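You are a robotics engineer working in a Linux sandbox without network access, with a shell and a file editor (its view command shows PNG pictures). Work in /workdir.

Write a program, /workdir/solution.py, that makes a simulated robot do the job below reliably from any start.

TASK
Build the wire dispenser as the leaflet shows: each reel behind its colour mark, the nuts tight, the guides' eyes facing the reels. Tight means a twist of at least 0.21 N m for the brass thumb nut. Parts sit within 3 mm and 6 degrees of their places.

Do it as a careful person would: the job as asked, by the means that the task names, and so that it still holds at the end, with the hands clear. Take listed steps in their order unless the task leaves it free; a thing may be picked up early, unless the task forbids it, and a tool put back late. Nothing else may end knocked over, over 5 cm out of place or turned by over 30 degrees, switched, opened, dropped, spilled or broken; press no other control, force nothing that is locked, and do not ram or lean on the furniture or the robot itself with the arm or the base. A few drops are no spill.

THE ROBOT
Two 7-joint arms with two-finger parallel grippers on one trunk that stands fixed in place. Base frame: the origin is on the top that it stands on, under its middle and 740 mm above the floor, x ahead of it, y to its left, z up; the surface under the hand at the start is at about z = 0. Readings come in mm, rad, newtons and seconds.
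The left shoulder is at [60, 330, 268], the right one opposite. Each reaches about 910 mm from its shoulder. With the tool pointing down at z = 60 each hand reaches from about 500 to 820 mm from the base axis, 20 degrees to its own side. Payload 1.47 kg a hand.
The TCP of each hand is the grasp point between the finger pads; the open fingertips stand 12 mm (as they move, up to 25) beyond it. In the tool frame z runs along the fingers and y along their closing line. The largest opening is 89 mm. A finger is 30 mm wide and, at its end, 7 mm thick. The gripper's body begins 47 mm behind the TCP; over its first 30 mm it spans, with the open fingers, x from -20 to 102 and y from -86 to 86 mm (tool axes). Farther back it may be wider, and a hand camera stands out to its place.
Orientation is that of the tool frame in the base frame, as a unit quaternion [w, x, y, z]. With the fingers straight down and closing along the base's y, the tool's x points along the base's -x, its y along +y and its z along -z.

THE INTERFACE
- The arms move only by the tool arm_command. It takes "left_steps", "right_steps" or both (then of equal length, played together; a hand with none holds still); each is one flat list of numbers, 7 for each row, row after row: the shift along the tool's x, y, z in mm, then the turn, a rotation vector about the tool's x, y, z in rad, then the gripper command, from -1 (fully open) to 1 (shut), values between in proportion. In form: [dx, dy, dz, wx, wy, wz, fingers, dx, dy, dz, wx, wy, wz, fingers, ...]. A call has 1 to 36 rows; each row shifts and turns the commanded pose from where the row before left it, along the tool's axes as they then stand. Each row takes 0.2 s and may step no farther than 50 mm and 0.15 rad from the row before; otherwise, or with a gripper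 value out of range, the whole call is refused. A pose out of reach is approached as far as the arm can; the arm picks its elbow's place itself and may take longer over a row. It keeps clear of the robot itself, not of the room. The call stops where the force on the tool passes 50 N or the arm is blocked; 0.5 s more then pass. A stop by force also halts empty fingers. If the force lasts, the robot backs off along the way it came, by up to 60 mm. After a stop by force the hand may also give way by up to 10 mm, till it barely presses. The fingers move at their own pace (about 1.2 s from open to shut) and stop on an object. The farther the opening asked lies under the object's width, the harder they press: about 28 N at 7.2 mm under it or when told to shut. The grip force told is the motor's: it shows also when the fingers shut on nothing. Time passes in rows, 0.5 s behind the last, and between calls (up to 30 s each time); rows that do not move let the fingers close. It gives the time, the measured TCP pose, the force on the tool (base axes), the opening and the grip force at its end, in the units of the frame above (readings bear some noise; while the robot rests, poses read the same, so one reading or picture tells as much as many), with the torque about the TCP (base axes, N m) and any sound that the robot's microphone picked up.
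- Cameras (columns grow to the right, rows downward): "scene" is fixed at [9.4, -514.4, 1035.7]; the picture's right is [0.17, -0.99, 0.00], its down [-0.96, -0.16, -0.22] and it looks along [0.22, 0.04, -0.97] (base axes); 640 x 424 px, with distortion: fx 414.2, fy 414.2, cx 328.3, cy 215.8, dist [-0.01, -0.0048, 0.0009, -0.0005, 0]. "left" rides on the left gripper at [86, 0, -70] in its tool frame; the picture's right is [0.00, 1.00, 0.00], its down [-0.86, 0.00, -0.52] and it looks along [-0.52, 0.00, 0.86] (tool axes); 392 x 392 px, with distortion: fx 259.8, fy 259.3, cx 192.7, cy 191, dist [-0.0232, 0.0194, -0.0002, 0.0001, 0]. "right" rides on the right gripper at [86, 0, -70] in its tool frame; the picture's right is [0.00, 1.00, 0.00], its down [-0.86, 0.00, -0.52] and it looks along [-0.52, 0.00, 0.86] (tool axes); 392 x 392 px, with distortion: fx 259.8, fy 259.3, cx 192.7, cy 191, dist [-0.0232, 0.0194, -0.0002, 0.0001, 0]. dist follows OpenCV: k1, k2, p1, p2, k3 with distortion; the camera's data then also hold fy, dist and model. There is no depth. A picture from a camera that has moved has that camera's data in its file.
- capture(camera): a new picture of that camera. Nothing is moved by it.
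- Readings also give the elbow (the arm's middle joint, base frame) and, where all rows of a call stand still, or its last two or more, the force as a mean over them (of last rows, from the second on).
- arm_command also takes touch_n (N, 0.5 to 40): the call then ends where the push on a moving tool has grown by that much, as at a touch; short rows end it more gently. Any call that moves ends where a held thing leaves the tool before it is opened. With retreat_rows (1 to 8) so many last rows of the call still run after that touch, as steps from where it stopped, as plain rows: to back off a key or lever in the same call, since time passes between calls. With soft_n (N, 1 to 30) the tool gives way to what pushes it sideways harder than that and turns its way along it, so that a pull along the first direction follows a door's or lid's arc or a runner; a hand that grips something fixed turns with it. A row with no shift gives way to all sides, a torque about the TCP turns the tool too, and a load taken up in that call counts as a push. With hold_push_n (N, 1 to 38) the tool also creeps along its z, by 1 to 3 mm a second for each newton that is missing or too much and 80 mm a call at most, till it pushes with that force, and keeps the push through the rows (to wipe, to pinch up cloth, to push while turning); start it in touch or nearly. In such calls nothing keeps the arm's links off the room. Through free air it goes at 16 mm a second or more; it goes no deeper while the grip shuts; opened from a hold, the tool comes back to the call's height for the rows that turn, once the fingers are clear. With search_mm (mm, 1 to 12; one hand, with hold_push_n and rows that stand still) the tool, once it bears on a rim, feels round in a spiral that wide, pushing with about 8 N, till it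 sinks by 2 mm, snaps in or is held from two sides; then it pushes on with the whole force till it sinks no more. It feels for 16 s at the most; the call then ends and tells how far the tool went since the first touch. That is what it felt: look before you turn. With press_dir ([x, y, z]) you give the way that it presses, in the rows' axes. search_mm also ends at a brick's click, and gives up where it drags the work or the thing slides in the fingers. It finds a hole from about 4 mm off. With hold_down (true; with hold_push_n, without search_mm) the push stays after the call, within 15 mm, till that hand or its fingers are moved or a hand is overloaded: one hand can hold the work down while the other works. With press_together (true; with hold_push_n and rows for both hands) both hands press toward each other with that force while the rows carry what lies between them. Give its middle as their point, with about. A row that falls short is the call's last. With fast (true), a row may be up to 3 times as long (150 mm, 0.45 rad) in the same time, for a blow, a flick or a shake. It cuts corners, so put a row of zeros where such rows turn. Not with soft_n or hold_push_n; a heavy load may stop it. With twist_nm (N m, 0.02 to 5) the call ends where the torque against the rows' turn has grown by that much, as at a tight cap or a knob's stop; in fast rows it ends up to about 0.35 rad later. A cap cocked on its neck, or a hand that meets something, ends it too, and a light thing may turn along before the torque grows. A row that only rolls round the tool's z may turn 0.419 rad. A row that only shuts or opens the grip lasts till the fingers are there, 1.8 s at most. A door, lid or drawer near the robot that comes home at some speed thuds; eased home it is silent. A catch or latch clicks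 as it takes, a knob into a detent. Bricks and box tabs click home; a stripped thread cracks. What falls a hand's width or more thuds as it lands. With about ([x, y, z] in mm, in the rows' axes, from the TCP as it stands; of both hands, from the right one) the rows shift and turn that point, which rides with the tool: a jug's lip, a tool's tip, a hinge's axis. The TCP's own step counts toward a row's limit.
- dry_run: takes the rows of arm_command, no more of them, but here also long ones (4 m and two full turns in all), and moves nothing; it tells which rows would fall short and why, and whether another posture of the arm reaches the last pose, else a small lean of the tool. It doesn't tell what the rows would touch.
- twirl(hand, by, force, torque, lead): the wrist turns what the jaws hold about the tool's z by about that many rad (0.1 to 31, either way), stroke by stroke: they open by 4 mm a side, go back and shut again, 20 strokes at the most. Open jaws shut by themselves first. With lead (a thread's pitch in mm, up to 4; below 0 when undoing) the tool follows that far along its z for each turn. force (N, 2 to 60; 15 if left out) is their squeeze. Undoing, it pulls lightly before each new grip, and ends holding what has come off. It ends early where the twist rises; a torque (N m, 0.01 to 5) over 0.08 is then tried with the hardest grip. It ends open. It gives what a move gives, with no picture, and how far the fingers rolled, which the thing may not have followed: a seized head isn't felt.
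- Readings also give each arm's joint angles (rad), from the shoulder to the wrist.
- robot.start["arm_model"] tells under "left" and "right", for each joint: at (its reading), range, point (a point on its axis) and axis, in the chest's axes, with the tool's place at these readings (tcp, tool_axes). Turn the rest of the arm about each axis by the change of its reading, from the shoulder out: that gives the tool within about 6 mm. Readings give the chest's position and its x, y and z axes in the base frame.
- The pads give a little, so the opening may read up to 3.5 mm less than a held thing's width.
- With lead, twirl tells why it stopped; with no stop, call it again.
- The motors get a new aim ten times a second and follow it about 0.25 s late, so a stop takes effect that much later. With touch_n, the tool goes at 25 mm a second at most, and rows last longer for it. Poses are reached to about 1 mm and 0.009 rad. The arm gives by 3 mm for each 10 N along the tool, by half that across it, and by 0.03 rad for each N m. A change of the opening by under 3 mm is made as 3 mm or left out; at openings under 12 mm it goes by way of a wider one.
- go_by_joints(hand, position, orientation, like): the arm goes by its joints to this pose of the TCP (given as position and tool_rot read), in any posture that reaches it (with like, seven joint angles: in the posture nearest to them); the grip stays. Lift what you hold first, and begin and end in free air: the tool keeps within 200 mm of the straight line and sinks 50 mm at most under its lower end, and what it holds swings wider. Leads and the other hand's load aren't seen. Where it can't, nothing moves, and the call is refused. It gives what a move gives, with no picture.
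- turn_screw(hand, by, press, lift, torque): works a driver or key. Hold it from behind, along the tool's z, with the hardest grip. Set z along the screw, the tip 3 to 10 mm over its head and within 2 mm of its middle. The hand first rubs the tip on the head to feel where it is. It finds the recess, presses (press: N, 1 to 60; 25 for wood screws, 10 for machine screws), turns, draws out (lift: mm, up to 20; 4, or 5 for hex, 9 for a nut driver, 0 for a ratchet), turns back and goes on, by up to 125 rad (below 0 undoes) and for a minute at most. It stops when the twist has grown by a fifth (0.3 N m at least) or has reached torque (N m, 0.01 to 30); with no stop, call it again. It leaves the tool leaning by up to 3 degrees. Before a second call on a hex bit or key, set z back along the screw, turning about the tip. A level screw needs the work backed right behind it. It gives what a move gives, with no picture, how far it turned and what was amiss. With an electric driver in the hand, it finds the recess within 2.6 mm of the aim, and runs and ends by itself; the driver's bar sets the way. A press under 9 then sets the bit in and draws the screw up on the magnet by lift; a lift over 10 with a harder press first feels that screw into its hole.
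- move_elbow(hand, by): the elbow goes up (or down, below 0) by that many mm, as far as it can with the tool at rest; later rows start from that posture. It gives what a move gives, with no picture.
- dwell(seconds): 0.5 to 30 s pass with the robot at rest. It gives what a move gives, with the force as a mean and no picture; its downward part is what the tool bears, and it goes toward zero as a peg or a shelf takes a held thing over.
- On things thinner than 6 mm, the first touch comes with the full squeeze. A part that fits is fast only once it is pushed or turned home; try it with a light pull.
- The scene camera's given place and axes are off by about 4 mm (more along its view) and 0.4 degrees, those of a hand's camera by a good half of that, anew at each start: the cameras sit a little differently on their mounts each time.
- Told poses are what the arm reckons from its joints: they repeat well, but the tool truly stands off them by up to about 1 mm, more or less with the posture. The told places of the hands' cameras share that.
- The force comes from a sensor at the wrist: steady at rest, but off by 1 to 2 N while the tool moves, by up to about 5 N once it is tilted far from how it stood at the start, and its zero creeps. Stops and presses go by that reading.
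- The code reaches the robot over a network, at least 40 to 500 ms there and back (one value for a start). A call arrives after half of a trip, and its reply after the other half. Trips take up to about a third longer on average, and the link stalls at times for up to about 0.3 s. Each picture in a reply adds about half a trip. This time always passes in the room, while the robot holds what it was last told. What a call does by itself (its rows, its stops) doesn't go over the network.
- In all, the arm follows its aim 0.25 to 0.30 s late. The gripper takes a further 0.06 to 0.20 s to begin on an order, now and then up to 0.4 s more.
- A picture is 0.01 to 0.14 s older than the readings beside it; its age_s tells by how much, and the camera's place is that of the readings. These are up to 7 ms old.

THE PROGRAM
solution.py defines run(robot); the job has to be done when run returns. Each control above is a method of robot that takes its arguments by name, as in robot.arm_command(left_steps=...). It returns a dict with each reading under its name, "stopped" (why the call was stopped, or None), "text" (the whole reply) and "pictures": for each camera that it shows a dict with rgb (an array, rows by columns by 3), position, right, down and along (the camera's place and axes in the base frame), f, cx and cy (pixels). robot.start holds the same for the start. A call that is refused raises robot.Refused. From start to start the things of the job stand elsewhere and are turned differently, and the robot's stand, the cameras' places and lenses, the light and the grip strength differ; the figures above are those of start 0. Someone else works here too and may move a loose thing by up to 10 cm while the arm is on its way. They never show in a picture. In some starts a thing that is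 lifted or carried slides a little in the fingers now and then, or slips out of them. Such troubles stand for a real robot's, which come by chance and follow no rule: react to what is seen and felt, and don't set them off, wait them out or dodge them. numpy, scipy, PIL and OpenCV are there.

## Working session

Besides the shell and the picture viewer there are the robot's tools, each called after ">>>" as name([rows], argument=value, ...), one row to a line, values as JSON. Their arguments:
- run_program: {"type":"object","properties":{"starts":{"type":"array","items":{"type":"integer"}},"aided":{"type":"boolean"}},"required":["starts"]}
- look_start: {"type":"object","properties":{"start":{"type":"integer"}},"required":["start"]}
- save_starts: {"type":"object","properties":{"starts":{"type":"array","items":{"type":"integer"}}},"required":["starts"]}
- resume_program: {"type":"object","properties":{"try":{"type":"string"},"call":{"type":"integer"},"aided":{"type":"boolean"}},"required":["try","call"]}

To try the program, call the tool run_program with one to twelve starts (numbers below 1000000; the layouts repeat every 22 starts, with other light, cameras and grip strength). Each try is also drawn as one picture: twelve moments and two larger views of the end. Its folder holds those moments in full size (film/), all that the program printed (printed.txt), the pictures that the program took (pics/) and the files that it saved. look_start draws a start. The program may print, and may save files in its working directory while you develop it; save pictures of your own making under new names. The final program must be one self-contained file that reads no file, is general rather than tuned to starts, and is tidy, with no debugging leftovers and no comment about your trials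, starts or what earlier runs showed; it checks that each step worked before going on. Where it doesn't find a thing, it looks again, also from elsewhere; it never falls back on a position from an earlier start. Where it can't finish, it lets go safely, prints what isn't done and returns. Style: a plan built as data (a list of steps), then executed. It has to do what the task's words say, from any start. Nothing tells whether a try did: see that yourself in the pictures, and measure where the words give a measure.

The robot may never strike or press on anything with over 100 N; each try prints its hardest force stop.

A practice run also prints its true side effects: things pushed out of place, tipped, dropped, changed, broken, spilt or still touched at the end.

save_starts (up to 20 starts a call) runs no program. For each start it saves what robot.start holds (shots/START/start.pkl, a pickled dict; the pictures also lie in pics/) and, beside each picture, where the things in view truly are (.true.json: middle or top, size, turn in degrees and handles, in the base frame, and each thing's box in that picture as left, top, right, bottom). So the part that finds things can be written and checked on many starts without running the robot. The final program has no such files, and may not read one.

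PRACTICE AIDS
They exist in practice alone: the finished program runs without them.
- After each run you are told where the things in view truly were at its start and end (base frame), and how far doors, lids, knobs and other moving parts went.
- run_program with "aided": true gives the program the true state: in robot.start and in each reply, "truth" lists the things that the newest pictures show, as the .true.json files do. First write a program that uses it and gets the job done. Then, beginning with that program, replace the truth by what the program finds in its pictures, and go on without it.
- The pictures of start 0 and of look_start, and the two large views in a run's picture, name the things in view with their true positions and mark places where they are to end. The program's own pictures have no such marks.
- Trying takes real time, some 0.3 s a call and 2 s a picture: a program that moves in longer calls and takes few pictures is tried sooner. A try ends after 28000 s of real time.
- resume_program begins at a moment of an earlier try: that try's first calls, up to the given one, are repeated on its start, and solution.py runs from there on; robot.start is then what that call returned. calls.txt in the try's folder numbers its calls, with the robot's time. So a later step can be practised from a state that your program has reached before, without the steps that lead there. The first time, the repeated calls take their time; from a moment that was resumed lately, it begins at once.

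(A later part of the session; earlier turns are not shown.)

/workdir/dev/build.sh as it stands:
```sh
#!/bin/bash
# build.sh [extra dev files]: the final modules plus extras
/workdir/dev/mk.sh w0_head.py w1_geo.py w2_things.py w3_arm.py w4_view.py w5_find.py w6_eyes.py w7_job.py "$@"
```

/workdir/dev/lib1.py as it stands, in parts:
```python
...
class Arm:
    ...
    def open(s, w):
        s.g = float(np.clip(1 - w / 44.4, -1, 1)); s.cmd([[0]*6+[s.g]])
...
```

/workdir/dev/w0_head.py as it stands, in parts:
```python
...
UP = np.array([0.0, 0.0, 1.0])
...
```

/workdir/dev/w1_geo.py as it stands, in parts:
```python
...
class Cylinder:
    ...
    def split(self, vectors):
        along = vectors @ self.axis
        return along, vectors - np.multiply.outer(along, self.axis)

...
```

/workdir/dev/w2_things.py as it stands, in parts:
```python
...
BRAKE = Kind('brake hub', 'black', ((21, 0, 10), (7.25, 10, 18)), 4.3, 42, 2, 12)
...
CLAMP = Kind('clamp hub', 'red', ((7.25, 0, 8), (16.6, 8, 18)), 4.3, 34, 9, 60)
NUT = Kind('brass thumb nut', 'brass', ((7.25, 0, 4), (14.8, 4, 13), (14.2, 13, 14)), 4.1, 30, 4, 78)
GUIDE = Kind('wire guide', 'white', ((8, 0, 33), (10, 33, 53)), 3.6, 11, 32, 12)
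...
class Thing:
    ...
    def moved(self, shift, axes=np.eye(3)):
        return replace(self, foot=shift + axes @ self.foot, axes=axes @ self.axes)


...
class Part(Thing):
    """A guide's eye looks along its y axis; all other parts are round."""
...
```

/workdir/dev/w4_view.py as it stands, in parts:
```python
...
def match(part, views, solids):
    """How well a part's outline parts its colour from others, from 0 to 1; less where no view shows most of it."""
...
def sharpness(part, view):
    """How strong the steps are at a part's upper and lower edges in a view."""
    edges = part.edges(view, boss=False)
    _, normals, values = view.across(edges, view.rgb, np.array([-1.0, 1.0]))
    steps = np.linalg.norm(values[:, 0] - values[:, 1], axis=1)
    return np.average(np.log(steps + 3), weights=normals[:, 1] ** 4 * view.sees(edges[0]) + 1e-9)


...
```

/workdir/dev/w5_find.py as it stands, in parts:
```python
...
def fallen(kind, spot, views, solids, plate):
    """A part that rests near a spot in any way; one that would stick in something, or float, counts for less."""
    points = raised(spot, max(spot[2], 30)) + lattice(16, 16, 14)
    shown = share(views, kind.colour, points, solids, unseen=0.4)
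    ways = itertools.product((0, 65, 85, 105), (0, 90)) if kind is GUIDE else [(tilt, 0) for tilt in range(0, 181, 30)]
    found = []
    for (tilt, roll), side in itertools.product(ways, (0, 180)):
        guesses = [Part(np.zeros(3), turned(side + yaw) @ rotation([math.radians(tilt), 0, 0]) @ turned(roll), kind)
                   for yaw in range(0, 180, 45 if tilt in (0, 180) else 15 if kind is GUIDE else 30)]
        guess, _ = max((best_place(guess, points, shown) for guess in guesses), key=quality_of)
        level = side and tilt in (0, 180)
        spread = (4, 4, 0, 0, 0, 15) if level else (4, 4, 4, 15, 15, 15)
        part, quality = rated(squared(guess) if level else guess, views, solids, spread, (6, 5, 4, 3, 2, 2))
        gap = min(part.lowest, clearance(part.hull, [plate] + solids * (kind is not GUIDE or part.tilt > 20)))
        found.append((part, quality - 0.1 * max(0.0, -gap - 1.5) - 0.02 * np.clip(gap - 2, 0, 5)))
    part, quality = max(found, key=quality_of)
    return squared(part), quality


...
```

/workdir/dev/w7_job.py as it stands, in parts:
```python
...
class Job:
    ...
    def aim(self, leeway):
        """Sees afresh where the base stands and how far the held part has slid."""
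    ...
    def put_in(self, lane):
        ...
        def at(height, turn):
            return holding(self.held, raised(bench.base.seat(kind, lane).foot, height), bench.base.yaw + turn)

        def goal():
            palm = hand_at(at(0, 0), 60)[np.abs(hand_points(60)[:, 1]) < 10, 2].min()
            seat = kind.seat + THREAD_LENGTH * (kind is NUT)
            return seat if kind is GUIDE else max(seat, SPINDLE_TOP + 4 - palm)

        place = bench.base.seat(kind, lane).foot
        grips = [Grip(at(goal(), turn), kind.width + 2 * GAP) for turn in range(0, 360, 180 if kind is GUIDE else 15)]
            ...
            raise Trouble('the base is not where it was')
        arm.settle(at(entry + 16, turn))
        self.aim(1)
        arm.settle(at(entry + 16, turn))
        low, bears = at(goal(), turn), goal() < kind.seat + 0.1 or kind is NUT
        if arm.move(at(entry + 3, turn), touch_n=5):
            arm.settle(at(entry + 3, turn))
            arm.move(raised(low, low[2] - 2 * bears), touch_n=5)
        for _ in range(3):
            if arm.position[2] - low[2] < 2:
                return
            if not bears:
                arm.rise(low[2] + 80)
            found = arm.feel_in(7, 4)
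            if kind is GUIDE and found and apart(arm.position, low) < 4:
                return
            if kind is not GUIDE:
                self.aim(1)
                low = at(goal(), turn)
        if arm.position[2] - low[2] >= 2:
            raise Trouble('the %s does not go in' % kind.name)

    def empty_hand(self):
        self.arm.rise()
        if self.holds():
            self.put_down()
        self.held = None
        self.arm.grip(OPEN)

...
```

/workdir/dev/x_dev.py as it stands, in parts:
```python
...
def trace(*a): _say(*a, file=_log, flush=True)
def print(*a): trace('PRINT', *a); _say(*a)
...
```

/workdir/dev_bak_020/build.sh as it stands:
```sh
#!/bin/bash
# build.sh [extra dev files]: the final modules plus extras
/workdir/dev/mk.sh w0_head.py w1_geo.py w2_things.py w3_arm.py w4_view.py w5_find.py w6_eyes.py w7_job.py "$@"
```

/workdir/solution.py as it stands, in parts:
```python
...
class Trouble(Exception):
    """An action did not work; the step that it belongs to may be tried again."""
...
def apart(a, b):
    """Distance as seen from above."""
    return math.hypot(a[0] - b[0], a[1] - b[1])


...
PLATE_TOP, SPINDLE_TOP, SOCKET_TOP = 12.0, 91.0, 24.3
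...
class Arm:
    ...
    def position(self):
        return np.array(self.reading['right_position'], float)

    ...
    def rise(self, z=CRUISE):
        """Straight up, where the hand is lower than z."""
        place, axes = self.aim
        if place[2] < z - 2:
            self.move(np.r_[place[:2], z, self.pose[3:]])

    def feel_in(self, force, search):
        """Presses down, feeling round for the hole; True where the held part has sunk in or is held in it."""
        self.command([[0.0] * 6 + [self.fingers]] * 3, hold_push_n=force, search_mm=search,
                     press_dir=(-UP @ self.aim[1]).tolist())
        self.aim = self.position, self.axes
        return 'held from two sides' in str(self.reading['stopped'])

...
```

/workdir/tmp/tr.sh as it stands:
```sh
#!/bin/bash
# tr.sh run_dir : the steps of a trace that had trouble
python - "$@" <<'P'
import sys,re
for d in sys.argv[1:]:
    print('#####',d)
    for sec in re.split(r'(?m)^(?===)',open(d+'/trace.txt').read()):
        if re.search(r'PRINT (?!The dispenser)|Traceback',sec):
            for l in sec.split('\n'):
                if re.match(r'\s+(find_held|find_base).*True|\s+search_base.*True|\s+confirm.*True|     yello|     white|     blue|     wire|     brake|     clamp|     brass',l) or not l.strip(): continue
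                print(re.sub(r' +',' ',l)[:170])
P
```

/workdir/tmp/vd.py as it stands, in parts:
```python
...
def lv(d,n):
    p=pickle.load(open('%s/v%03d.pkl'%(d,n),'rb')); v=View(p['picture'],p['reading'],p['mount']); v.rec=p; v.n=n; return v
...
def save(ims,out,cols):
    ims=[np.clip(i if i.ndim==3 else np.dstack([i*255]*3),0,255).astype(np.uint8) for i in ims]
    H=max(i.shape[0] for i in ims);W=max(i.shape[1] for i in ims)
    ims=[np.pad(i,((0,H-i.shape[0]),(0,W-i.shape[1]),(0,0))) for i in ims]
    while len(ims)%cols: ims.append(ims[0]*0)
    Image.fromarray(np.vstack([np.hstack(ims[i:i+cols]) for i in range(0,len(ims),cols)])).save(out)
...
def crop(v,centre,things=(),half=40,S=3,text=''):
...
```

```bash
cd /workdir && tmp/tr.sh runs/023_start60 | awk '/== guide/{f=1} f' | cut -c1-170 | head -70
```

```text
== guide 2 t 1166.5 call 742
 go_over True -> <[ 367.4 -458.3 60.9 271.0 0.0] open 27 cost -10> [ 1.6 -0.5 -1.7 2.1 2.6 -1.0 -1.4]
 seize <wire guide [ 367.1 -458.9 4.0] tilt 0 yaw 90> <[ 367.1 -458.9 60.9 269.9 0.0] open 27 cost 0> 2.50 -> None w 10.9
 call 760 arm_command [ 217.8 -453.1 164.8] heard: thud
 DROPPED near [ 217.8 -453.1 164.8]
PRINT The wire guide has slipped out of the fingers.
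 shows wire guide 1 0.00 -> False v150 q 0.07 0.97
PRINT guide 2: the wire guide is not in its place
 take_posture False -> None 
 spots wire guide [[165, -552, 17], [306, -480, 17], [207, -552, 80], [327, -456, 5], [165, -498, 5]]
 fallen [v156 v157 v158 v159] [ 165.0 -552.0 17.0] [<wire guide [ 168.0 -540.5 0.0] tilt 0 yaw -101> 0.22] TRUE off [-149.0 -74.5 20.5] tilt 90
 fallen [v160 v161 v162 v163] [ 306.0 -480.0 17.0] [<wire guide [ 336.6 -449.3 5.9] tilt 90 yaw -49> 0.86] TRUE off [-0.4 -0.6 -0.1] tilt 90
 survey -> None v163 <base [ 229.0 -448.0] -100.9> mount [ 0.4 -0.1 -2.3 0.1 -0.1 -0.1] ('yellow', 'white', 'blue')
 go_over -> <[ 325.6 -458.8 29.7 -139.1 -45.0] open 29 cost 15> [-0.4 -0.1 0.3 2.4 -0.5 1.4 2.6]
 seize <wire guide [ 336.6 -449.3 5.9] tilt 90 yaw -49> <[ 325.6 -458.8 29.7 -139.1 -45.0] open 29 cost 15> 4 -> None w 10.9
 go_over -> <[ 313.0 -102.6 29.6 310.0 -44.9] open 27 cost -10> [ 0.3 -0.1 0.8 2.5 -0.6 1.2 2.3]
 put_down -> [ 320.1 -112.2 6.3] [ 312.1 -103.3 164.7 -49.6 -44.8]
 fallen [v164 v165 v166 v167] [ 320.1 -112.2 6.3] [<wire guide [302.2 -91.1 6.0] tilt 90 yaw 40> 0.90] TRUE off [0.3 0.7 0.0] tilt 90
 go_over -> <[ 330.6 -124.7 30.8 -49.8 30.0] open 30 cost -9> [ 1.1 -0.3 -0.8 2.5 0.3 1.0 1.1]
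 seize <wire guide [302.2 -91.1 6.0] tilt 90 yaw 40> <[ 330.6 -124.7 30.8 -49.8 30.0] open 30 cost -9> 4 -> None w 20.1
 go_over -> <[304.3 -92.3 41.7 310.0 -59.8] open 36 cost -10> [ 1.1 0.1 0.2 2.3 -0.8 1.5 2.6]
 call 861 arm_command [303.7 -92.9 43.0] stopped in row 10 (right hand): the force on the tool changed by as much as was asked
 put_down -> [ 319.9 -112.0 25.8] [303.7 -93.3 164.8 -50.0 -59.7]
 fallen [v168 v169 v170 v171] [ 319.9 -112.0 25.8] [<wire guide [ 327.6 -105.9 0.9] tilt 9 yaw -140> 0.85] TRUE off [1.9 2.1 1.1] tilt 0
 go_over -> <[ 323.2 -110.7 56.4 47.3 0.0] open 22 cost -14> [ 1.7 -0.6 -1.0 2.5 -0.6 1.1 0.3]
 seize <wire guide [ 327.6 -105.9 0.9] tilt 9 yaw -140> <[ 323.2 -110.7 56.4 47.3 0.0] open 22 cost -14> 4 -> None w 11.2
 go_over -> <[ 321.8 -110.3 53.8 40.0 8.8] open 27 cost -9> [ 1.8 -0.5 -1.0 2.4 -0.4 1.2 0.4]
 call 890 arm_command [ 321.3 -110.8 56.3] stopped in row 10 (right hand): the force on the tool changed by as much as was asked
 put_down -> [ 319.8 -112.0 27.1] [ 321.6 -110.6 164.9 39.8 9.0]
 fallen [v172 v173 v174 v175] [ 319.8 -112.0 27.1] [<wire guide [ 309.1 -120.8 1.0] tilt 9 yaw 38> 0.83] TRUE off [-2.7 -1.9 1.1] tilt 0
 go_over -> <[ 311.7 -118.4 35.6 42.6 0.0] open 22 cost -14> [ 1.7 -0.6 -0.9 2.6 -0.6 1.1 0.4]
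 seize <wire guide [ 309.1 -120.8 1.0] tilt 9 yaw 38> <[ 311.7 -118.4 35.6 42.6 0.0] open 22 cost -14> 4 -> None w 11.2
 go_over -> <[ 318.8 -112.9 32.6 40.0 -8.9] open 27 cost -9> [ 1.5 -0.7 -0.8 2.7 -0.7 0.9 0.5]
 call 919 arm_command [ 318.9 -113.0 35.0] stopped in row 10 (right hand): the force on the tool changed by as much as was asked
 put_down -> [ 320.5 -111.6 26.9] [ 319.6 -113.1 164.6 39.9 -8.2]
 fallen [v176 v177 v178 v179] [ 320.5 -111.6 26.9] [<wire guide [ 333.2 -101.7 1.2] tilt 12 yaw 39> 0.82] TRUE off [2.6 2.3 1.2] tilt 0
 go_over -> <[ 329.4 -104.2 35.7 33.4 0.0] open 22 cost -14> [ 1.7 -0.5 -0.9 2.5 -0.5 1.0 0.5]
 seize <wire guide [ 333.2 -101.7 1.2] tilt 12 yaw 39> <[ 329.4 -104.2 35.7 33.4 0.0] open 22 cost -14> 4 -> None w 10.9
 go_over -> <[ 322.0 -113.3 32.4 310.0 12.1] open 27 cost -10> [ 1.4 -0.5 -0.8 2.6 -0.2 0.9 1.6]
 call 948 arm_command [ 322.2 -113.2 34.5] stopped in row 10 (right hand): the force on the tool changed by as much as was asked
 put_down -> [ 320.6 -111.3 26.6] [ 323.4 -113.1 164.6 -50.0 12.3]
 fallen [v180 v181 v182 v183] [ 320.6 -111.3 26.6] [<wire guide [ 316.2 -107.0 6.1] tilt 84 yaw 161> 0.90] TRUE off [ 0.1 -0.3 0.7] tilt 84
PRINT guide 2: the wire guide does not stand up
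 survey -> None v188 <base [ 228.8 -448.0] -100.9> mount [ 0.4 -0.1 -2.3 0.1 -0.1 -0.1] ('yellow', 'white', 'blue')
 go_over -> <[ 347.3 -144.0 31.4 -50.0 30.0] open 21 cost -10> [ 0.9 -0.2 -0.6 2.5 0.4 1.1 1.0]
 seize <wire guide [ 316.4 -107.2 6.1] tilt 84 yaw 161> <[ 347.3 -144.0 31.4 -50.0 30.0] open 21 cost -10> 4 -> None w 11.2
 go_over -> <[307.0 -95.5 48.8 310.0 -54.4] open 27 cost -10> [ 1.0 0.0 0.3 2.4 -0.8 1.4 2.5]
 call 993 arm_command [307.8 -95.6 51.1] stopped in row 10 (right hand): the force on the tool changed by as much as was asked
 put_down -> [ 321.1 -111.5 26.8] [308.0 -95.7 165.1 -50.0 -54.1]
 fallen [v189 v190 v191 v192] [ 321.1 -111.5 26.8] [<wire guide [ 321.0 -112.6 0.0] tilt 0 yaw 131> 0.86] TRUE off [-0.0 0.4 0.5] tilt 0
 take_posture True -> None 
 go_over True -> <[ 321.0 -112.6 56.9 311.0 0.0] open 27 cost -10> [ 2.7 -0.4 -1.7 2.1 2.6 -1.0 -1.0]
 seize <wire guide [ 320.9 -113.1 0.0] tilt 0 yaw 131> <[ 320.9 -113.1 56.9 310.9 0.0] open 27 cost 0> 2.50 -> None w 10.9
 go_over -> <[ 183.6 -439.4 68.7 -100.9 -0.0] open 27 cost -5> [ 0.7 -1.0 -0.8 2.8 2.5 -1.2 -1.0]
 call 1044 arm_command [ 183.6 -439.4 68.2] stopped in row 2 (right hand): the force on the tool changed by as much as was asked
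 put_in 1 -> None foot [ 0.5 0.2 -0.5]
 shows wire guide 1 0.00 -> True v197 q 0.95 0.95
```

```bash
cd /workdir && grep -B12 -A6 "clamp hub does not go in" runs/023_start56/trace.txt | cut -c1-170; python tmp/t25.py runs/023_start60 only=v168 only=v172 only=v176
```

```text
   call 392 arm_command [ 245.5 -441.8   92.8] the right tool went since the first touch: [-0.7, 1.3, 0.2] | stopped in row 3 (right hand): it sank and bears again, or is
  feel_in 7 4 -> True 
  find_held <clamp hub [-0.0 -0.0 30.5] tilt 180 yaw -166> v72 -> True 
  find_base v72 1 <clamp hub [-0.0 -0.0 30.5] tilt 180 yaw -166> -> True <base [ 217.2 -441.8] -91.5> q 0.96
   call 394 arm_command [ 245.0 -442.9   92.7] the right tool went since the first touch: [-1.2, -0.5, 0.1] | stopped in row 3 (right hand): it sank and bears again, or i
  feel_in 7 4 -> True 
  find_held <clamp hub [-0.0 -0.0 30.5] tilt 180 yaw -166> v73 -> True 
  find_base v73 1 <clamp hub [-0.0 -0.0 30.5] tilt 180 yaw -166> -> True <base [ 217.1 -441.6] -91.5> q 0.93
   call 396 arm_command [ 246.1 -441.1   92.7] the right tool went since the first touch: [0.5, 2.1, 0.0]
  feel_in 7 4 -> False 
  find_held <clamp hub [-0.0 -0.0 30.5] tilt 180 yaw -166> v74 -> True 
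  find_base v74 1 <clamp hub [-0.0 -0.0 30.5] tilt 180 yaw -166> -> True <base [ 217.5 -440.7] -91.3> q 0.96
PRINT clamp hub 2: the clamp hub does not go in
  go_over -> <[ 320.5 -111.5   28.5  310.0    0.1] open 49 cost -10> [ 0.5 -0.4  0.2  2.6  0.1  0.9  1.5]
   call 402 arm_command [ 319.3 -110.6   30.9] stopped in row 8 (right hand): the force on the tool changed by as much as was asked
  put_down -> [ 319.3 -110.5    9.4] [ 319.7 -110.7  165.4  -50.1    0.2]
  search_base [v75 v76 v77 v78 v79] -> True <base [ 217.3 -440.6] -91.3>
    spots clamp hub [[318, -108, 8]]
    fallen [v80 v81 v82 v83] [ 318.0 -108.0    8.3] [<clamp hub [ 319.1 -110.5    0.0] tilt 0 yaw -124> 0.94] TRUE off [-0.9  0.5 -0.0] tilt 0
023_start60 v168 wire guide [ 324.9 -108.8   27.1] tilt 9 q 0.85 off [1.9 2.2 1.1] true tilt 0
023_start60 v172 wire guide [ 312.3 -117.9   27.1] tilt 9 q 0.83 off [-2.7 -1.9  1.1] true tilt 0
023_start60 v176 wire guide [ 328.6 -104.7   27.2] tilt 12 q 0.82 off [2.6 2.3 1.2] true tilt 0
```

View /workdir/tmp/a.png

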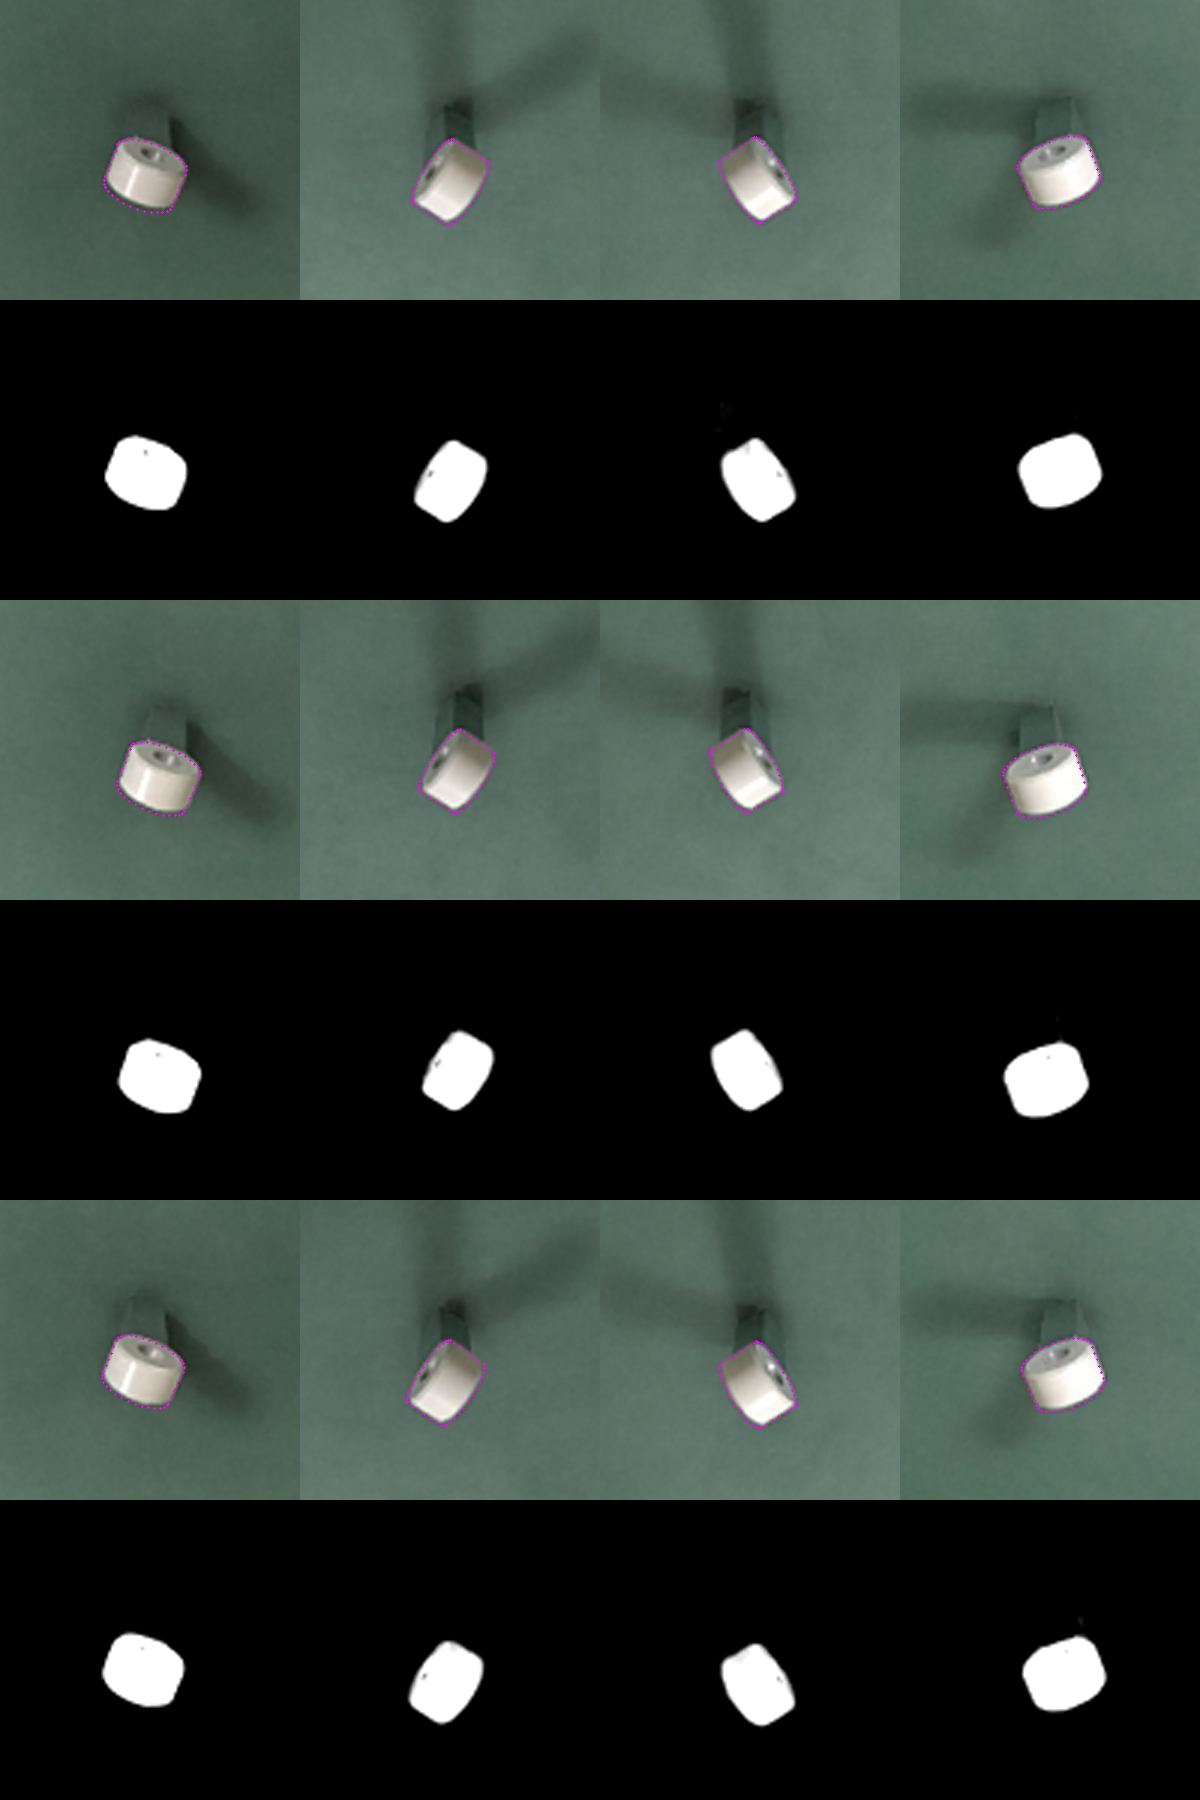

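```bash
cd /workdir && python - <<'E'
p='dev/w5_find.py'; s=open(p).read()
old="""        level = side and tilt in (0, 180)
        spread = (4, 4, 0, 0, 0, 15) if level else (4, 4, 4, 15, 15, 15)
"""
new="""        level, tipping = side and tilt in (0, 180), 15 * (kind is not GUIDE or tilt > 0)
        spread = (4, 4, 0, 0, 0, 15) if level else (4, 4, 4, tipping, tipping, 15)
"""
assert old in s
open(p,'w').write(s.replace(old,new))
E
python tmp/t25.py runs/023_start60 only=v168 only=v172 only=v176 only=v189
grep -h "find_held" runs/02[0-3]_start*/trace.txt | awk '{print $2,$3,$4}' >/dev/null
python - <<'E'
import glob,re,collections
C=collections.defaultdict(list)
for f in sorted(glob.glob('/workdir/runs/02[0-3]_start*/trace.txt')):
    for l in open(f):
        m=re.match(r'\s+find_held <(.*?) \[(.*?)\].*> v(\d+) -> (\w+)',l)
        if m: C[m[1].split()[-1] if 'reel' in m[1] else m[1]].append((float(m[2].split()[2]),f[14:25],m[3],m[4]))
import numpy as np
for k,v in C.items():
    z=np.array([x[0] for x in v]); med=np.median(z); print(k,len(v),med,[(round(x[0]-med,1),)+x[1:] for x in v if abs(x[0]-med)>1.8 or x[3]=='False'])
E
cat tmp/t19.py
```

```text
023_start60 v168 wire guide [ 323.2 -110.6   26.5] tilt 0 q 0.88 off [0.2 0.4 0.5] true tilt 0
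023_start60 v172 wire guide [ 314.2 -116.    26.5] tilt 0 q 0.88 off [-0.8 -0.   0.5] true tilt 0
023_start60 v176 wire guide [ 325.8 -106.6   26.5] tilt 0 q 0.88 off [-0.2  0.4  0.5] true tilt 0
023_start60 v189 wire guide [ 320.7 -112.6   26.5] tilt 0 q 0.83 off [-0.3  0.4  0.5] true tilt 0
brake hub 149 25.7 [(np.float64(4.6), '021_start37', '19', 'True'), (np.float64(-3.4), '023_start53', '53', 'False'), (np.float64(0.1), '023_start54', '14', 'False')]
reel 96 39.7 []
clamp hub 104 33.4 [(np.float64(-2.9), '023_start56', '70', 'True'), (np.float64(-2.9), '023_start56', '71', 'True'), (np.float64(-2.9), '023_start56', '72', 'True'), (np.float64(-2.9), '023_start56', '73', 'True'), (np.float64(-2.9), '023_start56', '74', 'True')]
brass thumb nut 80 28.8 [(np.float64(2.5), '023_start56', '137', 'True'), (np.float64(2.5), '023_start56', '138', 'True')]
# replay of find_held
import os; os.environ['MODS']='w0_head w1_geo w2_things w3_arm w4_view w5_find w6_eyes w7_job'
exec(open('/workdir/tmp/vd.py').read())
import collections
res=collections.defaultdict(list)
for d in sys.argv[1:]:
    for line in open(d+'/trace.txt'):
        m=re.match(r'\s+find_held <(.*?) \[(.*?)\] tilt (\d+).*> v(\d+) -> (\w+)',line)
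        if m:
            k=KINDS[m[1]]; v=lv(d,int(m[4])); foot=v.tcp+v.tool@np.array(m[2].replace('-',' -').split(),float)
            p=Part(foot,np.eye(3),k); S=np.arange(-6,16,0.5); sc=np.array([sharpness(p.moved(-UP*s),v) for s in S]); i=sc.argmax()
            res[k.name].append((sc[i],S[i],sc[i]-sc[np.abs(S-S[i])>2.5].max()))
            if abs(S[i])>2 or sc[i]<2.9: print(d,line.strip(),sc[i],S[i])
np.set_printoptions(precision=2)
for key in sorted(res,key=str): print(key,len(res[key]),'min',np.min(res[key],0),'med',np.median(res[key],0),'max',np.max(res[key],0))
```

```bash
cd /workdir && cat > tmp/t30.py <<'E'
import os; os.environ['MODS']='w0_head w1_geo w2_things w3_arm w4_view w5_find w6_eyes w7_job'
exec(open('/workdir/tmp/vd.py').read())
ims=[]
for d,n,k,z in (('runs/023_start56',70,CLAMP,33.4),('runs/023_start56',71,CLAMP,33.4),('runs/023_start56',137,NUT,28.8),('runs/023_start56',138,NUT,28.8),('runs/021_start37',19,BRAKE,25.7),('runs/023_start54',14,BRAKE,25.7)):
    v=lv(d,n); p=Part(v.tcp-UP*z,np.eye(3),k); S=np.arange(-6,16,0.5); sc=np.array([sharpness(p.moved(-UP*s),v) for s in S]); i=sc.argmax()
    T=[t for t in v.rec['truth'] or [] if t['name']==k.name]; t=min(T,key=lambda t:np.linalg.norm(t['centre']-p.middle)) if T else None
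    print(n,k.name,'best',S[i],round(sc[i],2),'at0',round(sc[12],2),'true off',t and (t['centre']-p.middle,t['tilt']))
    ims.append(crop(v,p.middle,[p,p.moved(-UP*S[i])],half=70))
save(ims,'tmp/a.png',3)
E
python tmp/t30.py
```

```text
70 clamp hub best -3.0 4.04 at0 2.02 true off (array([0.6, 0.2, 2.4]), 0)
71 clamp hub best -2.5 4.0 at0 1.89 true off (array([0.4, 0. , 2. ]), 0)
137 brass thumb nut best 3.0 4.77 at0 2.44 true off (array([ 1. ,  0.1, -2.3]), 0)
138 brass thumb nut best 3.0 4.92 at0 2.32 true off (array([ 1.3,  0.1, -2.9]), 0)
19 brake hub best 4.5 3.07 at0 2.21 true off (array([ 0.6,  0.7, -3.9]), 0)
14 brake hub best 0.0 2.58 at0 2.58 true off (array([-0.1,  0.2, -0.1]), 0)
```

View /workdir/tmp/a.png

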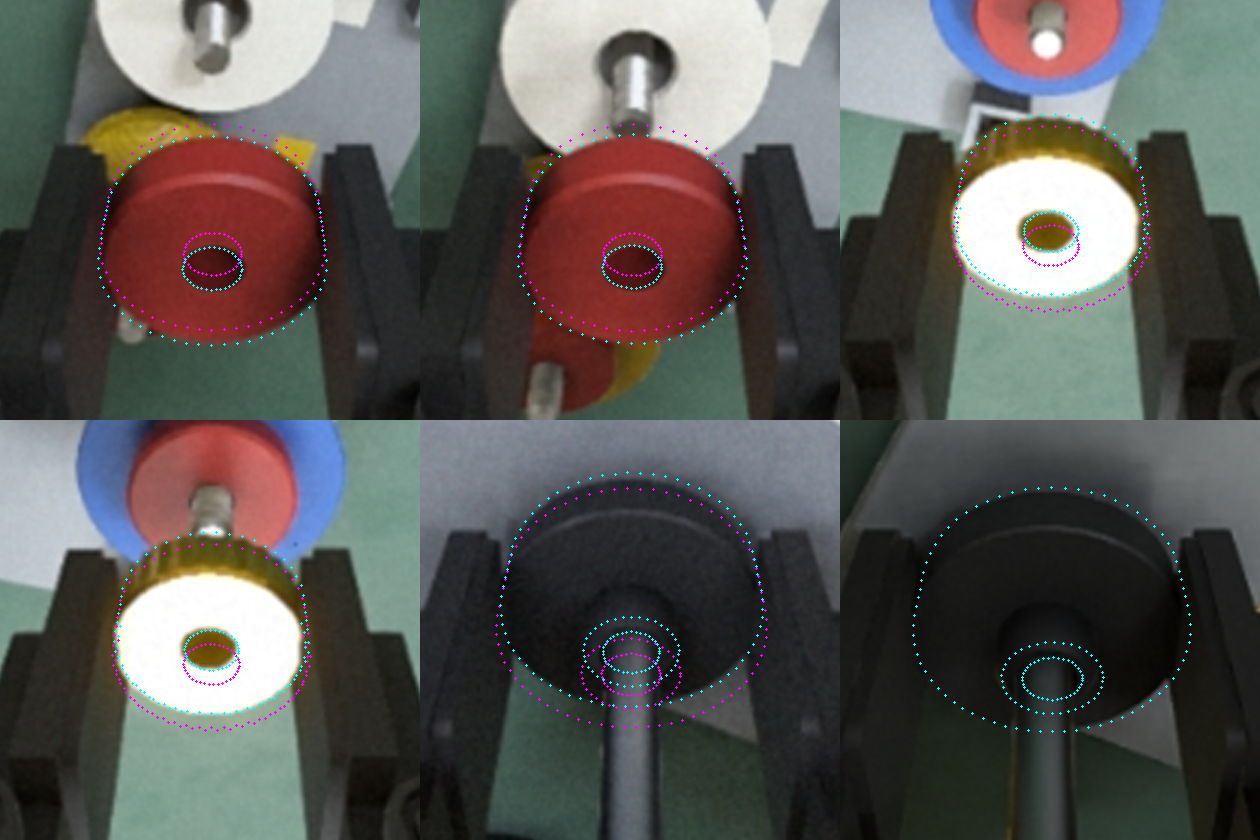

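```bash
cd /workdir && python - <<'E'
p='dev/w7_job.py'; s=open(p).read()
old=s[s.index("        for _ in range(3):\n            if arm.position[2] - low[2] < 2:"):s.index("    def empty_hand")]
new='''        for _ in range(3):
            if arrived():
                return
            if not bears:
                arm.rise(low[2] + 80)
            found = arm.feel_in(7, 4)
            if kind is GUIDE and found and apart(arm.position, low) < 4:
                return
            if kind is not GUIDE and not arrived():
                self.aim(1)
        if not arrived():
            raise Trouble('the %s does not go in' % kind.name)

'''
s=s.replace(old,new)
old="""            return seat if kind is GUIDE else max(seat, SPINDLE_TOP + 4 - palm)

"""
s=s.replace(old,old+"""        def arrived():
            return arm.position[2] - at(goal(), turn)[2] < (2 if kind in (NUT, GUIDE) else 4.5)

""")
open(p,'w').write(s)
E
dev/build.sh x_dev.py && python -c "import ast;ast.parse(open('solution.py').read())" && echo ok
```

```text
ok
```

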